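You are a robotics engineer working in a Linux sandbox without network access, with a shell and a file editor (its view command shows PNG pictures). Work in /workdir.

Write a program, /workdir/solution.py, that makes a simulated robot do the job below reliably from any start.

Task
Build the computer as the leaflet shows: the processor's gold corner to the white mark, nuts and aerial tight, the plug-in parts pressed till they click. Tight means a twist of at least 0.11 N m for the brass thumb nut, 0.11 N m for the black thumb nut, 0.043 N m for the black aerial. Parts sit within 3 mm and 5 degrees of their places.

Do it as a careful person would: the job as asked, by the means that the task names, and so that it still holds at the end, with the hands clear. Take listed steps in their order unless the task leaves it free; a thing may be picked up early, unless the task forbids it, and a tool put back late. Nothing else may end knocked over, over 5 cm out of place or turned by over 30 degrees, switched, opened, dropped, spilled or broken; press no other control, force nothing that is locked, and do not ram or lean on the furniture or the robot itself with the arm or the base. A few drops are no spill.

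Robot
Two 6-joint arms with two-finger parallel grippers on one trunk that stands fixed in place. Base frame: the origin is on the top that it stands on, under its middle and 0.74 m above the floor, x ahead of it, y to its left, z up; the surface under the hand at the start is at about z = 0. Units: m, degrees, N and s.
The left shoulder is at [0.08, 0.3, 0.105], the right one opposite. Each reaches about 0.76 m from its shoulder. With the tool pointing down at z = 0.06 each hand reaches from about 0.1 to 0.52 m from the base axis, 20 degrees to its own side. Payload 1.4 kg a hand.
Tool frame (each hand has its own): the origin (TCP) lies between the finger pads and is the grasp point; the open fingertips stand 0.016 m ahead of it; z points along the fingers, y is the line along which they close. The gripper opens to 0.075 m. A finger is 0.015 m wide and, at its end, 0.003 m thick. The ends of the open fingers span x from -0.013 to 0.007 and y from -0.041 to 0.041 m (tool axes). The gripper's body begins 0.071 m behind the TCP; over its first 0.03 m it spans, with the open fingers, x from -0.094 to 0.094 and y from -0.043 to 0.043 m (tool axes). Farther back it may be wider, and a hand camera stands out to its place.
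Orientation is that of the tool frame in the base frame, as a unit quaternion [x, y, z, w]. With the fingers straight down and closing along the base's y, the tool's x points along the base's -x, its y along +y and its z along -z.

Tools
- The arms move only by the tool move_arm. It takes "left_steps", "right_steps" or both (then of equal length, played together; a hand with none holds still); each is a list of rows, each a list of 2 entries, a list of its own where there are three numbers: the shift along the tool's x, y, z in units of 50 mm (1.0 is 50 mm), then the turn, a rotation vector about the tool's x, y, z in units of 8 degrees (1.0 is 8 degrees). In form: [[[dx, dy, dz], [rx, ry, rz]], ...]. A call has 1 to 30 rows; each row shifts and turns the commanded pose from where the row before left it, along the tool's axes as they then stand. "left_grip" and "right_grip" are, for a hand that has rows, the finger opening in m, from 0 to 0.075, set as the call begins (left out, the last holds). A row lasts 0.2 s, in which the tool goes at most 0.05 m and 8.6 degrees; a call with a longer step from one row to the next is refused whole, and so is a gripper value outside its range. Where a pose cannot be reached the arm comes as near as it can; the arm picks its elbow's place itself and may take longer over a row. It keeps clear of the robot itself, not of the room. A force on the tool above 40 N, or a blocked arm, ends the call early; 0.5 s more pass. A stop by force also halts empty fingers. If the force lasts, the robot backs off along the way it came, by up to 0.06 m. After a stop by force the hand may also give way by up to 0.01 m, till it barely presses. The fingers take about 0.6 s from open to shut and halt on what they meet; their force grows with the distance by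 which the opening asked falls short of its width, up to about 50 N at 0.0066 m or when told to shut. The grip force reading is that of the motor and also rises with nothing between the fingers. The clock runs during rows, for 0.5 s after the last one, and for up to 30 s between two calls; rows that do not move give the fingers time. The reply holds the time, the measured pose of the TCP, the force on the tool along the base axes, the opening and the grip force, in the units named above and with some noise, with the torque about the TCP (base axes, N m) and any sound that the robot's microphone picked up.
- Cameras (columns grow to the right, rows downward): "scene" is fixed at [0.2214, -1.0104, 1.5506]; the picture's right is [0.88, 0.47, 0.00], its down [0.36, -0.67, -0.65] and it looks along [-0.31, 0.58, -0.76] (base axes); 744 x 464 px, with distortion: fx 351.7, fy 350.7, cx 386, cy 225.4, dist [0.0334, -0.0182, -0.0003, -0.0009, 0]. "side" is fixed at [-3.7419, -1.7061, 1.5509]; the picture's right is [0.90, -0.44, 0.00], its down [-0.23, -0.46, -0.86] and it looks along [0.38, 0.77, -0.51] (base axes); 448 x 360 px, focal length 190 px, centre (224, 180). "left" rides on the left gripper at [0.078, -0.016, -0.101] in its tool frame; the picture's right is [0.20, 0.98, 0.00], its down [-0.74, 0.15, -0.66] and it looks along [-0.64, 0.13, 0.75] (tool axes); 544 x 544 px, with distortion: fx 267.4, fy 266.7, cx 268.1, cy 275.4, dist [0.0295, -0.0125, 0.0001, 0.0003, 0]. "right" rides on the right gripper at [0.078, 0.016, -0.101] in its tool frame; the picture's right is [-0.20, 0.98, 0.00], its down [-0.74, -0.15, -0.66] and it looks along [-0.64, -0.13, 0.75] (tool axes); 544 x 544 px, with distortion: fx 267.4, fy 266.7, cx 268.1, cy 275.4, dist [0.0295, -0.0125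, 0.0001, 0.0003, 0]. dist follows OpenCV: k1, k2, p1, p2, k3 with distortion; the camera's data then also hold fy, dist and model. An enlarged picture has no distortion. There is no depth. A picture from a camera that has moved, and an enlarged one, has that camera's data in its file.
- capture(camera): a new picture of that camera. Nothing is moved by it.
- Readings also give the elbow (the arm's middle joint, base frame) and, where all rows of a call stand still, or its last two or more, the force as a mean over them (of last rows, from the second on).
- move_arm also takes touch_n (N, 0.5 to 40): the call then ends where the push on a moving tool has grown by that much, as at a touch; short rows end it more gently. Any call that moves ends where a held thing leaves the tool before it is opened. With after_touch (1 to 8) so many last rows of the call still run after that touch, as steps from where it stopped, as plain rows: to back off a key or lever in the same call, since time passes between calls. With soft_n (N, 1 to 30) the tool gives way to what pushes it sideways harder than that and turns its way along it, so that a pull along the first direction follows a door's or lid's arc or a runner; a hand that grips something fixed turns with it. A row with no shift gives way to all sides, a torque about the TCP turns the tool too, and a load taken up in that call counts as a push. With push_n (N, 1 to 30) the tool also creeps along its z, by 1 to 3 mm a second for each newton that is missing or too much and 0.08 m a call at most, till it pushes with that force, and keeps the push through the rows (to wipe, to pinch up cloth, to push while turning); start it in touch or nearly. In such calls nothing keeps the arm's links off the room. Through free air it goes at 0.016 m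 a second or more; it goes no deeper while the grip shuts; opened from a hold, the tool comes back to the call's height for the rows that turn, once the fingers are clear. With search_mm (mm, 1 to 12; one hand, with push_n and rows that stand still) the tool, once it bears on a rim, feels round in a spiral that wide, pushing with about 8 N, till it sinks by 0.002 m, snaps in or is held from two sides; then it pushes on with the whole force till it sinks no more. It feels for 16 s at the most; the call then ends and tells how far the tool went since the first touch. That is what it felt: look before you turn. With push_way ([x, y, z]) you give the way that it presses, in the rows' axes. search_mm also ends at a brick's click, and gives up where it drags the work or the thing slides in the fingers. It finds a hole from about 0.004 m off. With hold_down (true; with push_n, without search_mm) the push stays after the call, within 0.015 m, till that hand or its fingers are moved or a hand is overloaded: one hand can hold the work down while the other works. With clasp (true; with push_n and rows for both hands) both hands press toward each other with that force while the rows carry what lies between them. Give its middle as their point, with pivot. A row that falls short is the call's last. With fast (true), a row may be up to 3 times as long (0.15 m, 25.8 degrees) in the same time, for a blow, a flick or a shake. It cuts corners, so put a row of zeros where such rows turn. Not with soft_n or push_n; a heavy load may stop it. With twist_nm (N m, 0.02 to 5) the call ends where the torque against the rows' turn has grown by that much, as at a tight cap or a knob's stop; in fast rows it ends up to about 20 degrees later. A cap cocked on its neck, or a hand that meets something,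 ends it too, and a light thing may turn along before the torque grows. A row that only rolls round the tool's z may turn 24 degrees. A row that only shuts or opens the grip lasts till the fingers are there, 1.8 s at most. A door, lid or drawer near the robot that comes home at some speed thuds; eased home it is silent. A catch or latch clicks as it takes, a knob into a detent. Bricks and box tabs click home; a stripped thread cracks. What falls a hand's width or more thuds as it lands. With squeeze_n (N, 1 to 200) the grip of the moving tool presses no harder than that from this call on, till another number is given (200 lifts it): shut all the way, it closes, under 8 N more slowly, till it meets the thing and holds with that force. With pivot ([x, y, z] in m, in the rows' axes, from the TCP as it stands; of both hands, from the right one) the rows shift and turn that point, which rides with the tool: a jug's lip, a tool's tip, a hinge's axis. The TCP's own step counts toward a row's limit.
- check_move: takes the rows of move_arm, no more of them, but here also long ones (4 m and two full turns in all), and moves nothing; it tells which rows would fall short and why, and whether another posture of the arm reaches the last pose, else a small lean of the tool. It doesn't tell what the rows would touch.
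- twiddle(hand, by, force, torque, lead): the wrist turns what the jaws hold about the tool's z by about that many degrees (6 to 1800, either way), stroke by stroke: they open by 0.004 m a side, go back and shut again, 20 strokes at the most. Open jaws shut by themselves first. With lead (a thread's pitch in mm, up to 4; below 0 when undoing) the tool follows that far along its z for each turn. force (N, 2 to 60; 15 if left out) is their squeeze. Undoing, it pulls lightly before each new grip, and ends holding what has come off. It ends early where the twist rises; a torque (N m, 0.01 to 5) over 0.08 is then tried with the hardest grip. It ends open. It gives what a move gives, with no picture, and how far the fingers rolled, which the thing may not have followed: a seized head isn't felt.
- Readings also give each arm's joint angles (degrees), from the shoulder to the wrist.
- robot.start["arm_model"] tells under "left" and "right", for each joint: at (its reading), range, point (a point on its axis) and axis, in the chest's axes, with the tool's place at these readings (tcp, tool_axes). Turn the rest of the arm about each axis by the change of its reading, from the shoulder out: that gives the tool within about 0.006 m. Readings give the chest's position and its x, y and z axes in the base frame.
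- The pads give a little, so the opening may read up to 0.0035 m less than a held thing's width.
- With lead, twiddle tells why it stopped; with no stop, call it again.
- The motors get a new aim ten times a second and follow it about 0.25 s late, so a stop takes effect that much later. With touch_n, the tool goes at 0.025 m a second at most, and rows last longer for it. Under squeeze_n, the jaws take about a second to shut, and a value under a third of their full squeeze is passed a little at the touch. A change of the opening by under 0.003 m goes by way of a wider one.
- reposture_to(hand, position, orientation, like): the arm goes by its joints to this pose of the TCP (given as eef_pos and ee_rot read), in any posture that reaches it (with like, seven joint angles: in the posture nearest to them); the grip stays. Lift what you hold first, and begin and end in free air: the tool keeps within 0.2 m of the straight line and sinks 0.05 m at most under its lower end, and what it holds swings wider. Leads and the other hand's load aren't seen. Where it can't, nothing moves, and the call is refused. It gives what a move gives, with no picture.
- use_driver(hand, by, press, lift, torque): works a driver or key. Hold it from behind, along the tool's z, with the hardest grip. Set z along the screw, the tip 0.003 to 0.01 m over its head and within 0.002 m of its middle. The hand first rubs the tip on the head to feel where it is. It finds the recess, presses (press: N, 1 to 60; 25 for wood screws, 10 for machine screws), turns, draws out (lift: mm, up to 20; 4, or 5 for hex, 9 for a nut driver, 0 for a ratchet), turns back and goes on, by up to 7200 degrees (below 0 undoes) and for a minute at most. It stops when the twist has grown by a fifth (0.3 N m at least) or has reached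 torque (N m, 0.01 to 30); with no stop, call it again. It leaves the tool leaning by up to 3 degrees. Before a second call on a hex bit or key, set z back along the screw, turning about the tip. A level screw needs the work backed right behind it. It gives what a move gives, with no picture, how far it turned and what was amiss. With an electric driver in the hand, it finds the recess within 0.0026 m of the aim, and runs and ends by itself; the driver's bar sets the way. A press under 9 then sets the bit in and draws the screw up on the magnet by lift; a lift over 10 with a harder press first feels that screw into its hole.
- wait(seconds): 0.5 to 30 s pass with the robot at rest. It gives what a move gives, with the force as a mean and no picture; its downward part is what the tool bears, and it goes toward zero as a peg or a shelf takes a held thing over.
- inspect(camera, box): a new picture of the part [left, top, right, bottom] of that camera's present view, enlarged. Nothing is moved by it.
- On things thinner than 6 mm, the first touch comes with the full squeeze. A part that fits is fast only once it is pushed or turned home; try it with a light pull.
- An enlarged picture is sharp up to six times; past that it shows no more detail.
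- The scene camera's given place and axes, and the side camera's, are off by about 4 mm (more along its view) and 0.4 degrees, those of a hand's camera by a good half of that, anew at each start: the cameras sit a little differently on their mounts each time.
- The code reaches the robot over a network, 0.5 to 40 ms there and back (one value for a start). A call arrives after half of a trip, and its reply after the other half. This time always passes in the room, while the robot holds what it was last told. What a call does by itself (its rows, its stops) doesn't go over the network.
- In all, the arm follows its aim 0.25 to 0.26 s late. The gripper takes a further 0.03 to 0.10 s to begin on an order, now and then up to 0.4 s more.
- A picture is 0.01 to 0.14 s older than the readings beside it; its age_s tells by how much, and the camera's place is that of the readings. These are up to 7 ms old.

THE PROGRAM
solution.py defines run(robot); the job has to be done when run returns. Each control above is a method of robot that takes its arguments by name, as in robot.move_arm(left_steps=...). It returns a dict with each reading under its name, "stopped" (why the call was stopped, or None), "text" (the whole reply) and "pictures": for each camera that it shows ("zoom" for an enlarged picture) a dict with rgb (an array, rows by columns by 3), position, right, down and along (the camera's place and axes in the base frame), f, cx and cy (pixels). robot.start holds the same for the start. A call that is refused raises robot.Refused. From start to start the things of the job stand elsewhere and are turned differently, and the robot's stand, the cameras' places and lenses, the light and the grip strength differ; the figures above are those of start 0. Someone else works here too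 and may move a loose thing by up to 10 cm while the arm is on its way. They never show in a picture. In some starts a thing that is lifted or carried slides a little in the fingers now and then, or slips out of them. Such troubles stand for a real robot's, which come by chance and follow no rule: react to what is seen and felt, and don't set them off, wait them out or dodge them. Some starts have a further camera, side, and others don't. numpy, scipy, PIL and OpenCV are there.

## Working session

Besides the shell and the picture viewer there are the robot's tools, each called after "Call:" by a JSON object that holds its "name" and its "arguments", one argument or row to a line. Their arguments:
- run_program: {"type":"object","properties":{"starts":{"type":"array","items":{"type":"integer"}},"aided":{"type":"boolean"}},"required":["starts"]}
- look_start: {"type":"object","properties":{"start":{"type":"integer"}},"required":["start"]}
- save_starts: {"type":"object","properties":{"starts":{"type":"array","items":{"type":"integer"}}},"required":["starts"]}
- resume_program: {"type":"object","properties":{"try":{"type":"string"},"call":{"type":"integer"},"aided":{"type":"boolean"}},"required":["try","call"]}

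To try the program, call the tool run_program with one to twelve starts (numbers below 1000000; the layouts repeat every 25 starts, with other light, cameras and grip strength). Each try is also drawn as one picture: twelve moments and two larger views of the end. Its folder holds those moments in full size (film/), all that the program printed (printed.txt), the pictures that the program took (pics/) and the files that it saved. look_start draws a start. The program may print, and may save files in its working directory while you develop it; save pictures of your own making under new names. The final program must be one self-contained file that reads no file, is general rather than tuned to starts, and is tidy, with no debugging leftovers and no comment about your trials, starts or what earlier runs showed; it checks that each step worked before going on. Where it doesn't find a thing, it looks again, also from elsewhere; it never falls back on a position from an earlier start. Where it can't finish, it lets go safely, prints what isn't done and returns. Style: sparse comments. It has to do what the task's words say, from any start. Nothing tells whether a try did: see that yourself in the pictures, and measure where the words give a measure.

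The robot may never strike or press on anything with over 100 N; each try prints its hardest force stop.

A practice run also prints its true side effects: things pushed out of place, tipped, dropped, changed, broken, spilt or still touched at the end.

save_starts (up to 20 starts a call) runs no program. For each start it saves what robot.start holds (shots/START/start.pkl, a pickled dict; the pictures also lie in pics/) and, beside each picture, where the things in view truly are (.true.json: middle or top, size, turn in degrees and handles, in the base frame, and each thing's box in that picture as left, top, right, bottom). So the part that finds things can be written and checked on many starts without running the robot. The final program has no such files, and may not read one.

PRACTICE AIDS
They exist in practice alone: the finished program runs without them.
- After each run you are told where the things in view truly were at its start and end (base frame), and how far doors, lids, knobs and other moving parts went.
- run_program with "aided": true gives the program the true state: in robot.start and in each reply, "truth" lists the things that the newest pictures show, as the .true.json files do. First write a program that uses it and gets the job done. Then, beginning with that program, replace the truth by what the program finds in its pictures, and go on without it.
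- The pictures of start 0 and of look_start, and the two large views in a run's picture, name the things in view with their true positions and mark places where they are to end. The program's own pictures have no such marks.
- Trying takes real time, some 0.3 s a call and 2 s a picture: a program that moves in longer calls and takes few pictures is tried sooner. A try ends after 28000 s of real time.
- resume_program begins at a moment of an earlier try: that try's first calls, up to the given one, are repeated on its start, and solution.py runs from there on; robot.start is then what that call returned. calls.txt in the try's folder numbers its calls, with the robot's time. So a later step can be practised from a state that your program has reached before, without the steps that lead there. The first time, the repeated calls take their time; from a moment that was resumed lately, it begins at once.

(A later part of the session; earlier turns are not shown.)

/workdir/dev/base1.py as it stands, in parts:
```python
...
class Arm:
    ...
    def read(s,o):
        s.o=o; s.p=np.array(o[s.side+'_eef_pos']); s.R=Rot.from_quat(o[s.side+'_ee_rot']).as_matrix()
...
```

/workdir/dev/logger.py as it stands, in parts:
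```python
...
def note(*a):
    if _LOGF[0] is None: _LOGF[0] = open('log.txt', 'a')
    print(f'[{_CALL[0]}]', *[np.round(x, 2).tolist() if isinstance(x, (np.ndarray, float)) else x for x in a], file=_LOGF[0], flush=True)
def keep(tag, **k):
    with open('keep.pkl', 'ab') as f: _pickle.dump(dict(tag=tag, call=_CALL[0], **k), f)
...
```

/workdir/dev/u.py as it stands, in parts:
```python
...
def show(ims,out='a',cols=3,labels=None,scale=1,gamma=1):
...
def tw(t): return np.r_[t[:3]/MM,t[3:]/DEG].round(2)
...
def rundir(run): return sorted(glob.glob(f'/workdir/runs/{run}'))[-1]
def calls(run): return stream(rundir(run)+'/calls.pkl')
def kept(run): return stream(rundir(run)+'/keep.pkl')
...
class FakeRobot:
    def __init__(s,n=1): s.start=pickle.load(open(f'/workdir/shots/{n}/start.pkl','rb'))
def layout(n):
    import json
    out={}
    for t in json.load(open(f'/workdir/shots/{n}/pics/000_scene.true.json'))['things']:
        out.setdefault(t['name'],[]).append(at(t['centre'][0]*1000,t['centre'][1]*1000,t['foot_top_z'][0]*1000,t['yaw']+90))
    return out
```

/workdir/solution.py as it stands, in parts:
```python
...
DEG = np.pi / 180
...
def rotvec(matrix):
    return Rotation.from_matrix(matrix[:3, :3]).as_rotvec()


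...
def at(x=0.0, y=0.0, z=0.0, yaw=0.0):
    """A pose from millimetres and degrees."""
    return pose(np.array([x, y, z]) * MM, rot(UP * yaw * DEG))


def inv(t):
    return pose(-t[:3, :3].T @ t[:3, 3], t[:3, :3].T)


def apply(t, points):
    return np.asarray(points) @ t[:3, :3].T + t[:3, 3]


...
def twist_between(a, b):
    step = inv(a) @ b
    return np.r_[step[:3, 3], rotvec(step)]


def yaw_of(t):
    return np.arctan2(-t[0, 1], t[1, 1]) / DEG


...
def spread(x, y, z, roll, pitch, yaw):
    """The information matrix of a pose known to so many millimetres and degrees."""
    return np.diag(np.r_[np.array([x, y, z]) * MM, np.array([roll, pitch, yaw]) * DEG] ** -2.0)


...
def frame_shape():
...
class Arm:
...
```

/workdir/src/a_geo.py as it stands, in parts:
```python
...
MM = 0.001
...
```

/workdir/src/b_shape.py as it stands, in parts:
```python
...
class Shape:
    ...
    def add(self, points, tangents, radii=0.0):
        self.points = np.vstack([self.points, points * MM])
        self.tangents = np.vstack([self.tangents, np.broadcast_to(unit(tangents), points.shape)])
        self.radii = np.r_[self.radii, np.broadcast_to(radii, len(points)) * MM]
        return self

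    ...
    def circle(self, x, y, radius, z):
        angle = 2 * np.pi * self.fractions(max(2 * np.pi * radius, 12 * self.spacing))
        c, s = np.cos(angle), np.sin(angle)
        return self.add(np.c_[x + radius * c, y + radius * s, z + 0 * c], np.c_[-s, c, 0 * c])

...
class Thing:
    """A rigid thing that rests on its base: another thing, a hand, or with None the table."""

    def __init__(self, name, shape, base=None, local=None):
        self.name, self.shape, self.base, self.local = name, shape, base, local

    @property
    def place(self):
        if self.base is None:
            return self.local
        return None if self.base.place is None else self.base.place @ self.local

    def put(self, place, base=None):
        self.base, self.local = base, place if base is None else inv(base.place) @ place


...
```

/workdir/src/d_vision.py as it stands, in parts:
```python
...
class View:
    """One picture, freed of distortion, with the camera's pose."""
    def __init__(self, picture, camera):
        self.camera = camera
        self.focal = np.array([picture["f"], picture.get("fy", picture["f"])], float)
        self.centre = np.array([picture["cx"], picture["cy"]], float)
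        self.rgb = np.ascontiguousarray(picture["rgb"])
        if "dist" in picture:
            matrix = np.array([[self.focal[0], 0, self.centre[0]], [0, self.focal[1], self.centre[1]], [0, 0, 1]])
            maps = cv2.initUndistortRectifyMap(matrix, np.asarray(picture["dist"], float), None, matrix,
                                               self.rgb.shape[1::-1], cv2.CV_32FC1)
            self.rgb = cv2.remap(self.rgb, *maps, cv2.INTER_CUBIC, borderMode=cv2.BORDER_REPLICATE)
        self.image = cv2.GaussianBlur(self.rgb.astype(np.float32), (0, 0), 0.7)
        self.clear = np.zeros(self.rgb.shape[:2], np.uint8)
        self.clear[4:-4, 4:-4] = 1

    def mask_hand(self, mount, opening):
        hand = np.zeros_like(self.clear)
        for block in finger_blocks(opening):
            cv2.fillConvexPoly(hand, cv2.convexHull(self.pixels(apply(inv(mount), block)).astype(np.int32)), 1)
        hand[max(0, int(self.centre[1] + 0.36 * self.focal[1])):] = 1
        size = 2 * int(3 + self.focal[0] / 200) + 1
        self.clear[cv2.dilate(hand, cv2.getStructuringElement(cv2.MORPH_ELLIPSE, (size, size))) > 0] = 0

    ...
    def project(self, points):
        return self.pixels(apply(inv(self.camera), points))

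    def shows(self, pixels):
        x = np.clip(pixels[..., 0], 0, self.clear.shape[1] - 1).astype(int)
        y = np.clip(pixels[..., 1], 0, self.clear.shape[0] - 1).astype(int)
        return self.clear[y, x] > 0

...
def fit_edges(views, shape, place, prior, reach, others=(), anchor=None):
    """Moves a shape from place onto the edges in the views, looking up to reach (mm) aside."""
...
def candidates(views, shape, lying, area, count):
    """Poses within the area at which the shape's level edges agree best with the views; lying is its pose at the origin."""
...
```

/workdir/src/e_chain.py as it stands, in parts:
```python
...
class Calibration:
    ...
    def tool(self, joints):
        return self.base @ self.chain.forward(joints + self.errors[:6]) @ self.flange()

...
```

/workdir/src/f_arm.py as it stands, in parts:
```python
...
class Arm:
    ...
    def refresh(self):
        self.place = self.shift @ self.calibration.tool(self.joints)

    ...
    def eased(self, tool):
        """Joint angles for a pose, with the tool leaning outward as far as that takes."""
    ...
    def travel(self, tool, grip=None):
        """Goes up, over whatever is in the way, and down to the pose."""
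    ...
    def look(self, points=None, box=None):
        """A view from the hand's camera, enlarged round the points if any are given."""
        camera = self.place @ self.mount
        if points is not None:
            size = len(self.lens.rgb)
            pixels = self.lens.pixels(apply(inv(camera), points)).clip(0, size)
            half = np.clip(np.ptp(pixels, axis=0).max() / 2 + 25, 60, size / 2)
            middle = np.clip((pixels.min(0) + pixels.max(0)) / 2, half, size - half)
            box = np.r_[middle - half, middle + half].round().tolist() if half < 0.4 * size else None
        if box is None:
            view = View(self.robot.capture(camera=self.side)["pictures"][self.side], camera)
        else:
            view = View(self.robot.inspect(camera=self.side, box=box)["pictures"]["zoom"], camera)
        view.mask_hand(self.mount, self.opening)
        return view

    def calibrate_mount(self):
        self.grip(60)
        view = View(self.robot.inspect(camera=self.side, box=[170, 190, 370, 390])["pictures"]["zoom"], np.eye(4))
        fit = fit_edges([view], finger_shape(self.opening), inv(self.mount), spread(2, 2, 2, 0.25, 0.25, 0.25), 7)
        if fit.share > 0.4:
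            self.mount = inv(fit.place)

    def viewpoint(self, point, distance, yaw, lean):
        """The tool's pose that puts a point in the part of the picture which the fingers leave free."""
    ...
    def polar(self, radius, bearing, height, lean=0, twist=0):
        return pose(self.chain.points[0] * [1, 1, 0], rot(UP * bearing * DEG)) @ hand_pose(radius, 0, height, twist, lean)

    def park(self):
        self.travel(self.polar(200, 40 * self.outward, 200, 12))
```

View /workdir/tmp/a.png

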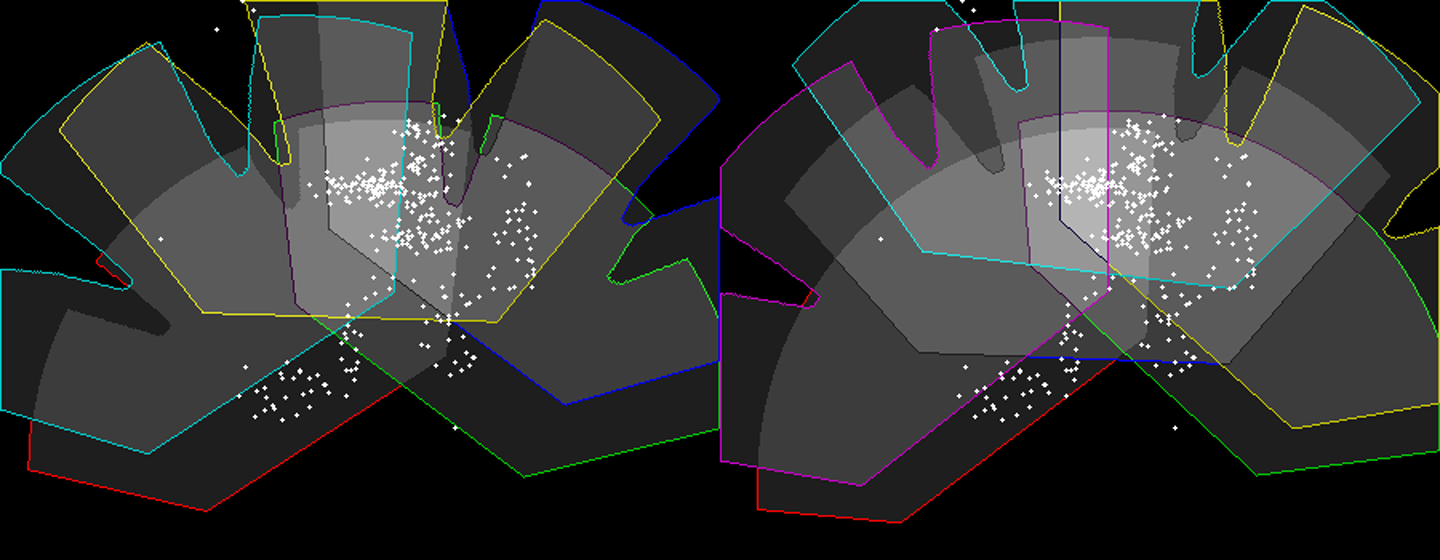

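```bash
cd /workdir && cat > dev/cover.py <<'E'
from u import *
arm=Arm(FakeRobot(),'right',[])
def cover(views,z=30):
    X,Y=np.mgrid[-.05:.65:.002,-.7:.2:.002]; im=np.zeros((*X.shape,3),np.uint8)
    for k,(r,b,h,l,t) in enumerate(views):
        q=arm.eased(arm.polar(r,b,h,l,t)); v=arm.lens; v.camera=arm.calibration.tool(q)@arm.mount; v.mask_hand(arm.mount,.075)
        P=np.dstack([X,Y,0*X+z*MM]); s=v.shows(v.project(P))&(np.hypot(X-v.camera[0,3],Y-v.camera[1,3])<1.8*(v.camera[2,3]-z*MM))
        im[s]+=30; cv2.drawContours(im,cv2.findContours(s.astype(np.uint8),0,1)[0],-1,[(255,0,0),(0,200,0),(0,0,255),(200,200,0),(0,200,200),(200,0,200),(99,99,0)][k],1)
    for n in range(25):
        for name,Ps in layout(n).items():
            for P in Ps: cv2.circle(im,(int((-abs(P[1,3])+.7)/.002),int((P[0,3]+.05)/.002)),1,(255,255,255),-1)
    return im[::-1,::-1]
E
./py <<'E'
from cover import *
show([cover([(160,70,145,0,0),(160,15,145,0,0),(160,-45,145,0,0),(260,-25,200,0,0),(260,5,200,0,0),(260,45,200,0,0)]),cover([(190,60,160,0,70),(190,10,160,0,70),(190,-5,160,0,-70),(190,-50,160,0,-70),(260,-25,200,0,0),(260,5,200,0,0),(260,45,200,0,0)])],scale=1.6)
E
```

```text
(no output)
```

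View /workdir/tmp/a.png

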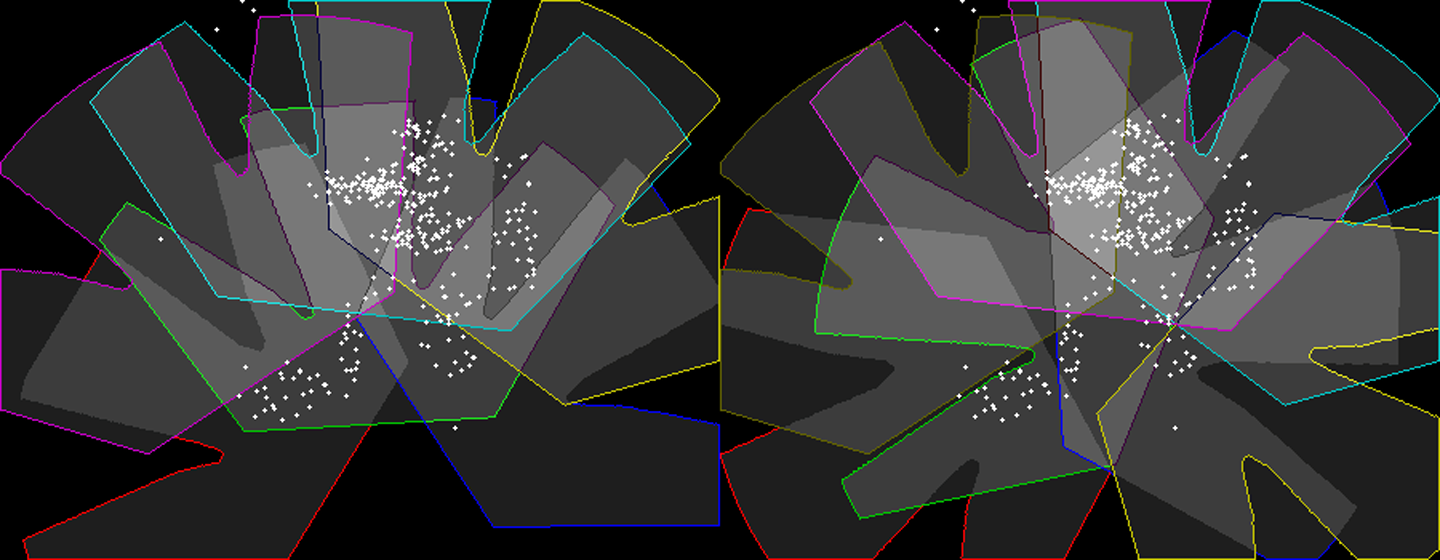

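```bash
cd /workdir && python - <<'E'
s=open('src/f_arm.py').read()
s=s.replace('''        view.mask_hand(self.mount, self.opening)
        return view
''','''        view.mask_hand(self.mount, self.opening)
        view.joints = self.joints
        return view

    def learn(self, view, thing, fit):
        """Improves the calibration by a sight of a thing that stands level and still."""
        level = at(*fit.place[:2, 3] / MM, thing.height, yaw_of(fit.place))
        self.calibration.add(thing.name, level, spread(30, 30, 1, 0.1, 0.1, 10), view.joints,
                             self.mount @ inv(view.camera) @ fit.place, fit.info)
        self.refresh()
''')
open('src/f_arm.py','w').write(s)
s=open('src/d_vision.py').read()
s=s.replace("        self.camera = camera\n","        self.camera, self.joints = camera, None\n")
open('src/d_vision.py','w').write(s)
s=open('src/b_shape.py').read()
s=s.replace('''    def __init__(self, name, shape, base=None, local=None):
        self.name, self.shape, self.base, self.local = name, shape, base, local
''','''    def __init__(self, name, shape, height=0.0, weight=0.0, base=None, local=None):
        self.name, self.shape, self.height, self.weight = name, shape, height, weight
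        self.base, self.local = base, local
''')
open('src/b_shape.py','w').write(s)
E
cat > /tmp/x.py <<'E'

SCAN = ((260, 25, 200), (160, 45, 145), (160, -15, 145), (160, -70, 145), (260, -5, 200), (260, -45, 200))
def run(robot):
    frame = Thing("frame", frame_shape(), 6.5)
    things = [frame]
    arms = [Arm(robot, side, things) for side in ("left", "right")]
    for arm in arms:
        arm.travel(arm.polar(260, 0, 200))
        arm.calibrate_mount()
        views = []
        for radius, bearing, height in SCAN:
            arm.travel(arm.polar(radius, bearing * arm.outward, height), grip=75)
            views.append(arm.look())
        found, cell = candidates(views[-1:], frame.shape, at(z=frame.height), np.array([[0.2, -0.2], [0.5, 0.2]]), 6)
        fits = [fit_edges(views[-1:], frame.shape, c, spread(30, 30, 15, 3, 3, 10), 2.5 * cell) for c in found]
        fits = [fit_edges(views[-1:], frame.shape, f.place, spread(30, 30, 15, 3, 3, 10), cell) for f in fits]
        note([round(f.share, 2) for f in fits])
        fit = max(fits, key=lambda f: f.share)
        arm.learn(views[-1], frame, fit)
        for x, y, twist, lean in ((-40, -70, 0, 25), (-40, -60, 70, 0), (-40, -60, -70, 0), (-60, -20, 20, 5)):
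            frame.put(arm.calibration.marks["frame"][0])
            point = apply(frame.place, np.array([x, y + (60 if arm.side == "left" else 0), 0]) * MM)
            arm.travel(arm.viewpoint(point, 240, arm.bearing(point) + twist, lean))
            view = arm.look()
            fit = fit_edges([view], frame.shape, frame.place, spread(10, 10, 5, 2, 2, 3), 15)
            note(arm.side, fit.share, fit.count, tw(twist_between(frame.place, fit.place)))
            if fit.share > 0.6: arm.learn(view, frame, fit)
        note(tp(arm.calibration.marks["frame"][0]), arm.calibration.errors[:11] / DEG)
        arm.park()
E
cat >> dev/logger.py <<'E'
_look = Arm.look
def _look2(self, *a, **k):
    v = _look(self, *a, **k)
    keep('view', side=self.side, camera=v.camera, mount=self.mount, opening=self.opening, joints=self.joints, shift=self.shift, things=[(t.name, t.place, t.base is self) for t in self.things])
    return v
Arm.look = _look2
E
cat >> dev/u.py <<'E'
def views(run, only=None):
    d=rundir(run); C={c[0]:c for c in calls(run)}; out=[]
    pics={int(p.split('/')[-1].split('_')[0]):p for p in glob.glob(d+'/pics/*.png')}
    ks=[k for k in kept(run) if k['tag']=='view']; off=max(pics)-max(k['call'] for k in ks)
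    for k in ks:
        if only is not None and k['call'] not in only: continue
        o=C[k['call']][3]; p=dict(list(o['pictures'].values())[0]); p['rgb']=cv2.imread(pics[k['call']+off])[...,::-1]
        v=View(p,k['camera']); v.mask_hand(k['mount'],k['opening']); v.__dict__.update({a:b for a,b in k.items() if a!='camera'}); v.truth=o.get('truth'); out.append(v)
    return out
def tp(t): return tw(np.r_[t[:3, 3], rotvec(t)])
E
cat src/[a-f]_*.py /tmp/x.py dev/logger.py > solution.py
```

```text
(no output)
```

Call:
{"name": "run_program", "arguments": {
  "starts": [0,2,3,5,6,7],
  "aided": true
}}

```text
start 0: the program ran to its end; ended at 81 s after 48 calls; force stops 0; side effects: none; picture: runs/013_start0/film.png
truly, at the start (base frame, m): main board middle [0.425, 0.275, 0.05], turned -89.0 degrees; processor middle [0.291, 0.465, 0.018], turned -21.0 degrees; heat sink middle [0.16, 0.122, 0.02], turned -23.0 degrees; power supply middle [0.234, -0.243, 0.023], turned 27.0 degrees; black thumb nut middle [0.193, -0.345, 0.008], turned -112.0 degrees; memory stick middle [0.404, -0.196, 0.025], turned -93.0 degrees; disk drive middle [0.464, -0.304, 0.058], turned -93.0 degrees; brass thumb nut middle [0.114, -0.368, 0.008], turned -119.0 degrees; black thumb nut middle [0.268, -0.382, 0.008], turned -112.0 degrees; memory stick middle [0.402, -0.232, 0.025], turned -93.0 degrees; disk drive middle [0.422, -0.301, 0.058], turned -93.0 degrees; cooling fan middle [0.246, 0.332, 0.008], turned -88.0 degrees; network card middle [0.374, -0.298, 0.039], turned -93.0 degrees; orange boot stick middle [0.336, -0.27, 0.034], turned -93.0 degrees; black aerial middle [0.333, -0.32, 0.058], turned -93.0 degrees; parts stand middle [0.4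, -0.262, 0.013], turned -93.0 degrees
truly, at the end (base frame, m): main board middle [0.425, 0.275, 0.05], turned -89.0 degrees; processor middle [0.291, 0.465, 0.018], turned -21.0 degrees; heat sink middle [0.16, 0.122, 0.02], turned -23.0 degrees; power supply middle [0.234, -0.243, 0.023], turned 27.0 degrees; memory stick middle [0.404, -0.196, 0.025], turned -93.0 degrees; disk drive middle [0.464, -0.304, 0.058], turned -93.0 degrees; brass thumb nut middle [0.114, -0.368, 0.008], turned -119.0 degrees; black thumb nut middle [0.268, -0.382, 0.008], turned -112.0 degrees; memory stick middle [0.402, -0.232, 0.025], turned -93.0 degrees; disk drive middle [0.422, -0.301, 0.058], turned -93.0 degrees; cooling fan middle [0.246, 0.332, 0.008], turned -88.0 degrees; network card middle [0.374, -0.298, 0.039], turned -93.0 degrees; orange boot stick middle [0.336, -0.27, 0.034], turned -93.0 degrees; black aerial middle [0.333, -0.32, 0.058], turned -93.0 degrees; pink block middle [0.291, 0.465, 0.008], turned -111.0 degrees; parts stand middle [0.4, -0.262, 0.013], turned -93.0 degrees
calls 48 cpu 3

start 2: the program ran to its end; ended at 82 s after 48 calls; force stops 0; side effects: none; picture: runs/013_start2/film.png
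truly, at the start (base frame, m): main board middle [0.393, 0.286, 0.05], turned -93.0 degrees; processor middle [0.443, 0.437, 0.018], turned 5.0 degrees; heat sink middle [0.227, 0.233, 0.02], turned -15.0 degrees; power supply middle [0.178, -0.188, 0.023], turned -5.0 degrees; memory stick middle [0.418, -0.238, 0.025], turned -94.0 degrees; disk drive middle [0.478, -0.346, 0.058], turned -94.0 degrees; brass thumb nut middle [0.325, -0.46, 0.008], turned -90.0 degrees; black thumb nut middle [0.373, -0.434, 0.008], turned -84.0 degrees; memory stick middle [0.416, -0.274, 0.025], turned -94.0 degrees; disk drive middle [0.436, -0.343, 0.058], turned -94.0 degrees; cooling fan middle [0.203, 0.39, 0.008], turned -98.0 degrees; network card middle [0.388, -0.339, 0.039], turned -94.0 degrees; orange boot stick middle [0.35, -0.311, 0.034], turned -94.0 degrees; black aerial middle [0.347, -0.361, 0.058], turned -94.0 degrees; board rest middle [0.393, 0.286, 0.011], turned -93.0 degrees; parts stand middle [0.414, -0.303, 0.013], turned -94.0 degrees
truly, at the end (base frame, m): main board middle [0.393, 0.286, 0.05], turned -93.0 degrees; heat sink middle [0.227, 0.233, 0.02], turned -15.0 degrees; power supply middle [0.178, -0.188, 0.023], turned -5.0 degrees; black thumb nut middle [0.275, -0.351, 0.008], turned -74.0 degrees; memory stick middle [0.418, -0.238, 0.025], turned -94.0 degrees; disk drive middle [0.478, -0.346, 0.058], turned -94.0 degrees; brass thumb nut middle [0.325, -0.46, 0.008], turned -90.0 degrees; black thumb nut middle [0.373, -0.434, 0.008], turned -84.0 degrees; memory stick middle [0.416, -0.274, 0.025], turned -94.0 degrees; disk drive middle [0.436, -0.343, 0.058], turned -94.0 degrees; cooling fan middle [0.203, 0.39, 0.008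], turned -98.0 degrees; network card middle [0.388, -0.339, 0.039], turned -94.0 degrees; orange boot stick middle [0.35, -0.311, 0.034], turned -94.0 degrees; black aerial middle [0.347, -0.361, 0.058], turned -94.0 degrees; board rest middle [0.393, 0.286, 0.011], turned -93.0 degrees; parts stand middle [0.414, -0.303, 0.013], turned -94.0 degrees
calls 48 cpu 3

start 3: the program ran to its end; ended at 82 s after 48 calls; force stops 0; side effects: none; picture: runs/013_start3/film.png
truly, at the start (base frame, m): main board middle [0.428, 0.267, 0.05], turned -85.0 degrees; processor middle [0.385, 0.468, 0.018], turned -3.0 degrees; heat sink middle [0.142, 0.14, 0.02], turned -19.0 degrees; power supply middle [0.243, -0.234, 0.023], turned 8.0 degrees; memory stick middle [0.409, -0.223, 0.025], turned -83.0 degrees; disk drive middle [0.488, -0.318, 0.058], turned -83.0 degrees; black thumb nut middle [0.288, -0.437, 0.008], turned -74.0 degrees; memory stick middle [0.414, -0.259, 0.025], turned -83.0 degrees; disk drive middle [0.446, -0.323, 0.058], turned -83.0 degrees; cooling fan middle [0.305, 0.411, 0.008], turned -74.0 degrees; network card middle [0.399, -0.328, 0.039], turned -83.0 degrees; orange boot stick middle [0.356, -0.309, 0.034], turned -83.0 degrees; black aerial middle [0.362, -0.358, 0.058], turned -83.0 degrees; board rest middle [0.428, 0.267, 0.011], turned -85.0 degrees; parts stand middle [0.418, -0.288, 0.013], turned -83.0 degrees; pink block middle [0.385, 0.468, 0.008], turned -93.0 degrees
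truly, at the end (base frame, m): main board middle [0.428, 0.267, 0.05], turned -85.0 degrees; heat sink middle [0.142, 0.14, 0.02], turned -19.0 degrees; power supply middle [0.243, -0.234, 0.023], turned 8.0 degrees; black thumb nut middle [0.246, -0.343, 0.008], turned -107.0 degrees; memory stick middle [0.409, -0.223, 0.025], turned -83.0 degrees; disk drive middle [0.488, -0.318, 0.058], turned -83.0 degrees; brass thumb nut middle [0.131, -0.404, 0.008], turned -102.0 degrees; black thumb nut middle [0.288, -0.437, 0.008], turned -74.0 degrees; memory stick middle [0.414, -0.259, 0.025], turned -83.0 degrees; disk drive middle [0.446, -0.323, 0.058], turned -83.0 degrees; cooling fan middle [0.305, 0.411, 0.008], turned -74.0 degrees; network card middle [0.399, -0.328, 0.039], turned -83.0 degrees; orange boot stick middle [0.356, -0.309, 0.034], turned -83.0 degrees; black aerial middle [0.362, -0.358, 0.058], turned -83.0 degrees; parts stand middle [0.418, -0.288, 0.013], turned -83.0 degrees; board rest middle [0.428, 0.267, 0.011], turned -85.0 degrees
calls 48 cpu 3

start 5: the program ran to its end; ended at 82 s after 48 calls; force stops 0; side effects: none; picture: runs/013_start5/film.png
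truly, at the start (base frame, m): main board middle [0.437, 0.279, 0.05], turned -88.0 degrees; processor middle [0.305, 0.458, 0.018], turned 0.0 degrees; memory stick middle [0.395, -0.214, 0.025], turned -78.0 degrees; disk drive middle [0.481, -0.302, 0.058], turned -78.0 degrees; black thumb nut middle [0.292, -0.443, 0.008], turned -82.0 degrees; memory stick middle [0.402, -0.249, 0.025], turned -78.0 degrees; disk drive middle [0.44, -0.311, 0.058], turned -78.0 degrees; cooling fan middle [0.255, 0.347, 0.008], turned -65.0 degrees; network card middle [0.393, -0.319, 0.039], turned -78.0 degrees; orange boot stick middle [0.348, -0.303, 0.034], turned -78.0 degrees; black aerial middle [0.359, -0.352, 0.058], turned -78.0 degrees; board rest middle [0.437, 0.279, 0.011], turned -88.0 degrees; parts stand middle [0.409, -0.278, 0.013], turned -78.0 degrees; pink block middle [0.305, 0.458, 0.008], turned -90.0 degrees; computer frame middle [0.35, 0.0, 0.016], turned -90.0 degrees; masking tape middle [0.66, 0.5, 0.013], turned -90.0 degrees
truly, at the end (base frame, m): main board middle [0.437, 0.279, 0.05], turned -88.0 degrees; brass thumb nut middle [0.209, -0.356, 0.008], turned -109.0 degrees; memory stick middle [0.395, -0.214, 0.025], turned -78.0 degrees; disk drive middle [0.481, -0.302, 0.058], turned -78.0 degrees; brass thumb nut middle [0.213, -0.399, 0.008], turned -59.0 degrees; black thumb nut middle [0.292, -0.443, 0.008], turned -82.0 degrees; memory stick middle [0.402, -0.249, 0.025], turned -78.0 degrees; disk drive middle [0.44, -0.311, 0.058], turned -78.0 degrees; cooling fan middle [0.255, 0.347, 0.008], turned -65.0 degrees; network card middle [0.393, -0.319, 0.039], turned -78.0 degrees; orange boot stick middle [0.348, -0.303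, 0.034], turned -78.0 degrees; black aerial middle [0.359, -0.352, 0.058], turned -78.0 degrees; parts stand middle [0.409, -0.278, 0.013], turned -78.0 degrees; board rest middle [0.437, 0.279, 0.011], turned -88.0 degrees
calls 48 cpu 3

start 6: the program ran to its end; ended at 82 s after 48 calls; force stops 0; side effects: none; picture: runs/013_start6/film.png
truly, at the start (base frame, m): main board middle [0.403, 0.266, 0.05], turned -95.0 degrees; processor middle [0.451, 0.421, 0.018], turned -32.0 degrees; heat sink middle [0.201, 0.226, 0.02], turned 22.0 degrees; power supply middle [0.154, -0.232, 0.023], turned -9.0 degrees; memory stick middle [0.409, -0.212, 0.025], turned -85.0 degrees; disk drive middle [0.484, -0.309, 0.058], turned -85.0 degrees; memory stick middle [0.412, -0.248, 0.025], turned -85.0 degrees; disk drive middle [0.443, -0.313, 0.058], turned -85.0 degrees; cooling fan middle [0.182, 0.363, 0.008], turned -99.0 degrees; network card middle [0.395, -0.317, 0.039], turned -85.0 degrees; orange boot stick middle [0.353, -0.296, 0.034], turned -85.0 degrees; black aerial middle [0.357, -0.345, 0.058], turned -85.0 degrees; board rest middle [0.403, 0.266, 0.011], turned -95.0 degrees; parts stand middle [0.415, -0.278, 0.013], turned -85.0 degrees; pink block middle [0.451, 0.421, 0.008], turned -122.0 degrees; leaflet middle [0.648, 0.104, 0.133], turned -94.0 degrees
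truly, at the end (base frame, m): main board middle [0.403, 0.266, 0.05], turned -95.0 degrees; heat sink middle [0.201, 0.226, 0.02], turned 22.0 degrees; power supply middle [0.154, -0.232, 0.023], turned -9.0 degrees; memory stick middle [0.409, -0.212, 0.025], turned -85.0 degrees; disk drive middle [0.484, -0.309, 0.058], turned -85.0 degrees; black thumb nut middle [0.252, -0.361, 0.008], turned -91.0 degrees; memory stick middle [0.412, -0.248, 0.025], turned -85.0 degrees; disk drive middle [0.443, -0.313, 0.058], turned -85.0 degrees; cooling fan middle [0.182, 0.363, 0.008], turned -99.0 degrees; network card middle [0.395, -0.317, 0.039], turned -85.0 degrees; orange boot stick middle [0.353, -0.296, 0.034], turned -85.0 degrees; black aerial middle [0.357, -0.345, 0.058], turned -85.0 degrees; board rest middle [0.403, 0.266, 0.011], turned -95.0 degrees; parts stand middle [0.415, -0.278, 0.013], turned -85.0 degrees
calls 48 cpu 3

start 7: the program ran to its end; ended at 81 s after 48 calls; force stops 0; side effects: none; picture: runs/013_start7/film.png
truly, at the start (base frame, m): main board middle [0.397, 0.277, 0.05], turned -88.0 degrees; processor middle [0.429, 0.43, 0.018], turned 9.0 degrees; heat sink middle [0.187, 0.233, 0.02], turned 30.0 degrees; power supply middle [0.232, -0.231, 0.023], turned 6.0 degrees; memory stick middle [0.398, -0.232, 0.025], turned -73.0 degrees; disk drive middle [0.492, -0.311, 0.058], turned -73.0 degrees; black thumb nut middle [0.279, -0.398, 0.008], turned -110.0 degrees; memory stick middle [0.409, -0.266, 0.025], turned -73.0 degrees; disk drive middle [0.452, -0.324, 0.058], turned -73.0 degrees; cooling fan middle [0.197, 0.369, 0.008], turned -108.0 degrees; network card middle [0.406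, -0.337, 0.039], turned -73.0 degrees; orange boot stick middle [0.36, -0.325, 0.034], turned -73.0 degrees; black aerial middle [0.375, -0.373, 0.058], turned -73.0 degrees; parts stand middle [0.418, -0.295, 0.013], turned -73.0 degrees; pink block middle [0.429, 0.43, 0.008], turned -81.0 degrees; leaflet middle [0.613, 0.07, 0.133], turned -88.0 degrees
truly, at the end (base frame, m): main board middle [0.397, 0.277, 0.05], turned -88.0 degrees; processor middle [0.429, 0.43, 0.018], turned 9.0 degrees; heat sink middle [0.187, 0.233, 0.02], turned 30.0 degrees; power supply middle [0.232, -0.231, 0.023], turned 6.0 degrees; memory stick middle [0.398, -0.232, 0.025], turned -73.0 degrees; disk drive middle [0.492, -0.311, 0.058], turned -73.0 degrees; black thumb nut middle [0.279, -0.398, 0.008], turned -110.0 degrees; memory stick middle [0.409, -0.266, 0.025], turned -73.0 degrees; disk drive middle [0.452, -0.324, 0.058], turned -73.0 degrees; cooling fan middle [0.197, 0.369, 0.008], turned -108.0 degrees; network card middle [0.406, -0.337, 0.039], turned -73.0 degrees; orange boot stick middle [0.36, -0.325, 0.034], turned -73.0 degrees; black aerial middle [0.375, -0.373, 0.058], turned -73.0 degrees; pink block middle [0.429, 0.43, 0.008], turned -81.0 degrees; board rest middle [0.397, 0.277, 0.011], turned -88.0 degrees; parts stand middle [0.418, -0.295, 0.013], turned -73.0 degrees
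calls 48 cpu 3
```

```bash
cd /workdir; cat runs/013*/log.txt | cut -c1-200
```

```text
[15] [0.94, 0.22, 0.29, 0.36, 0.29, 0.34]
[17] left 0.92 810 [-2.75, -1.95, 0.6, -0.44, 0.22, -0.12]
[19] left 0.87 691 [0.76, 1.28, -0.07, 0.21, -0.31, 0.35]
[21] left 0.9 708 [1.14, 1.03, 1.09, 0.16, 0.5, -0.64]
[23] left 0.92 836 [0.42, 1.42, 0.41, 0.0, 0.02, 0.27]
[23] [353.3, -2.29, 6.82, 0.01, 0.0, 0.54] [-0.01, 0.52, 0.22, -0.72, 1.7, -1.64, 0.11, -1.03, -0.0, -0.18, 0.15]
[39] [0.92, 0.33, 0.33, 0.46, 0.37, 0.51]
[41] right 0.89 867 [-0.55, 0.27, 1.05, 0.16, 0.01, -0.18]
[43] right 0.87 720 [0.09, -0.32, 1.25, 0.14, -0.09, 0.03]
[45] right 0.89 663 [-0.99, 0.11, -0.34, 0.1, -0.51, -0.07]
[47] right 0.89 603 [-0.12, 0.1, 0.48, 0.25, -0.12, 0.03]
[47] [353.07, -0.51, 6.43, 0.02, 0.01, -0.28] [-0.02, 0.61, 0.08, -1.01, 1.08, -0.73, -0.17, -1.13, 0.0, 0.07, -0.03]
[15] [0.89, 0.17, 0.33, 0.18, 0.34, 0.34]
[17] left 0.85 740 [-6.28, -3.85, 1.16, -0.57, 0.51, 0.13]
[19] left 0.83 658 [1.22, 1.13, 0.15, 0.09, -0.41, 0.33]
[21] left 0.84 658 [0.7, 0.55, 1.52, -0.13, 0.62, -0.68]
[23] left 0.9 804 [-0.37, -0.01, 0.27, -0.09, -0.02, 0.07]
[23] [350.29, -2.09, 6.75, -0.02, 0.01, -0.08] [-0.03, 0.7, 0.25, -0.01, 0.0, -3.12, 0.26, -1.15, 0.0, -0.17, 0.13]
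[39] [0.93, 0.32, 0.44, 0.4, 0.38, 0.31]
[41] right 0.86 832 [1.06, -0.74, 1.1, -0.17, -0.07, -0.29]
[43] right 0.85 702 [-1.16, -0.97, 0.29, -0.06, -0.28, 0.11]
[45] right 0.84 628 [-0.77, -0.1, 0.07, 0.34, -0.41, -0.15]
[47] right 0.87 589 [-0.3, 0.4, 0.76, 0.28, -0.18, -0.03]
[47] [351.75, -0.64, 6.36, 0.01, 0.01, -0.0] [0.0, 0.49, 0.34, -1.36, 0.97, -0.24, -0.02, -1.04, 0.0, 0.1, -0.1]
[15] [0.53, 0.35, 0.26, 0.4, 0.29, 0.38]
[17] left 0.9 738 [-0.29, 0.08, -5.14, -4.05, 2.12, 0.36]
[19] left 0.9 721 [6.43, -0.98, -0.98, -1.35, -0.78, 1.2]
[21] left 0.9 689 [1.09, 1.85, 1.44, -0.31, 0.27, -0.51]
[23] left 0.92 836 [0.58, 0.67, -0.1, -0.27, 0.07, 0.3]
[23] [349.6, 1.46, 7.27, 0.02, 0.02, -0.09] [-0.02, 0.18, 0.35, -0.57, -1.37, -2.98, 0.15, -1.25, -0.0, -0.13, 0.02]
[39] [0.57, 0.35, 0.27, 0.39, 0.32, 0.34]
[41] right 0.48 452 [1.32, -7.27, -2.08, 0.72, -2.18, -0.12]
[43] right 0.88 761 [-4.95, 2.46, -2.9, 1.33, -4.88, -2.35]
[45] right 0.53 408 [3.38, -16.13, -12.53, 1.81, 0.87, -1.62]
[47] right 0.89 680 [8.09, -3.44, -0.86, 1.57, -4.29, -2.17]
[47] [352.22, 11.83, 7.31, -0.06, 0.04, 10.28] [-0.02, -1.14, 0.09, 3.58, -1.7, -5.27, 0.18, -1.36, -0.0, -0.29, -0.31]
[15] [0.88, 0.28, 0.22, 0.19, 0.52, 0.21]
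[17] left 0.86 754 [-2.93, -1.85, 1.07, -0.35, 0.03, 0.25]
[19] left 0.85 662 [0.86, 0.31, 0.36, 0.09, -0.43, 0.13]
[21] left 0.86 673 [1.21, 0.97, 0.89, -0.12, 0.19, -0.61]
[23] left 0.9 811 [-0.01, 1.12, 0.19, 0.03, 0.22, 0.21]
[23] [348.9, -0.61, 6.89, -0.0, 0.0, -0.5] [-0.03, 0.68, 0.22, 0.5, -1.53, -1.26, 0.22, -1.04, 0.0, -0.09, 0.03]
[39] [0.55, 0.39, 0.26, 0.64, 0.38, 0.31]
[41] right 0.53 512 [12.17, -2.95, -7.43, 0.91, -4.94, 0.28]
[43] right 0.47 364 [5.89, 2.43, 2.38, 2.03, -12.52, 0.1]
[45] right 0.86 666 [4.05, -3.71, 4.11, -0.8, 0.62, 0.79]
[47] right 0.87 619 [7.28, 3.42, 1.51, -0.16, -0.07, 0.41]
[47] [348.65, 3.45, 6.37, 0.02, -0.04, 0.15] [-0.01, 1.56, 0.8, 1.84, -1.3, 5.89, -0.14, -0.66, -0.0, 0.07, 0.22]
[15] [0.38, 0.53, 0.29, 0.35, 0.32, 0.38]
[17] left 0.91 755 [3.36, 1.44, -5.37, -2.79, 0.73, 0.8]
[19] left 0.88 702 [4.97, -0.99, -2.58, -1.12, -1.25, 0.8]
[21] left 0.9 711 [1.18, 1.8, 0.88, -0.26, 0.06, -0.44]
[23] left 0.93 842 [0.92, 0.66, 0.32, -0.32, -0.03, 0.48]
[23] [346.26, 1.44, 6.97, 0.03, 0.01, -0.83] [-0.01, 0.25, 0.72, 2.36, -3.08, -0.57, -0.01, -1.1, 0.0, -0.21, -0.09]
[39] [0.92, 0.31, 0.47, 0.24, 0.29, 0.36]
[41] right 0.84 796 [0.19, 1.59, 1.08, 0.21, 0.2, -0.22]
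[43] right 0.85 693 [-0.04, 0.17, 0.39, 0.14, -0.26, 0.17]
[45] right 0.86 668 [-0.14, -0.81, -0.66, -0.09, -0.43, -0.32]
[47] right 0.89 607 [-0.3, 0.48, 0.55, 0.42, -0.08, 0.03]
[47] [352.42, -0.59, 6.5, 0.02, 0.02, -0.35] [0.0, 0.48, 0.46, -1.89, 1.45, -1.43, -0.15, -1.18, 0.0, 0.03, -0.04]
[15] [0.83, 0.32, 0.33, 0.25, 0.38, 0.19]
[17] left 0.86 745 [-1.76, -1.76, 0.79, -0.12, 0.17, -0.01]
[19] left 0.8 619 [0.96, 0.25, 0.73, 0.11, -0.14, 0.3]
[21] left 0.85 642 [1.2, 0.61, 1.45, 0.19, 0.57, -0.67]
[23] left 0.91 821 [0.51, 1.13, 0.5, -0.01, 0.12, 0.23]
[23] [349.83, -0.36, 7.23, 0.01, -0.0, 0.02] [-0.0, 0.49, -0.0, -2.76, -1.23, -0.68, 0.22, -1.04, 0.0, -0.11, 0.07]
[39] [0.9, 0.49, 0.32, 0.25, 0.28, 0.3]
[41] right 0.84 822 [-1.31, 2.95, -0.07, 0.31, 0.57, -0.18]
[43] right 0.83 698 [-0.5, 0.51, 0.96, 0.13, -0.51, 0.19]
[45] right 0.88 682 [0.66, 0.5, -0.16, 0.11, -0.8, -0.25]
[47] right 0.88 591 [-0.88, 0.03, 0.53, 0.31, -0.02, 0.1]
[47] [352.35, -1.12, 6.59, 0.02, 0.03, -0.43] [-0.02, 0.53, 0.13, -2.48, 1.77, -3.69, -0.24, -1.26, 0.0, 0.12, -0.1]
```

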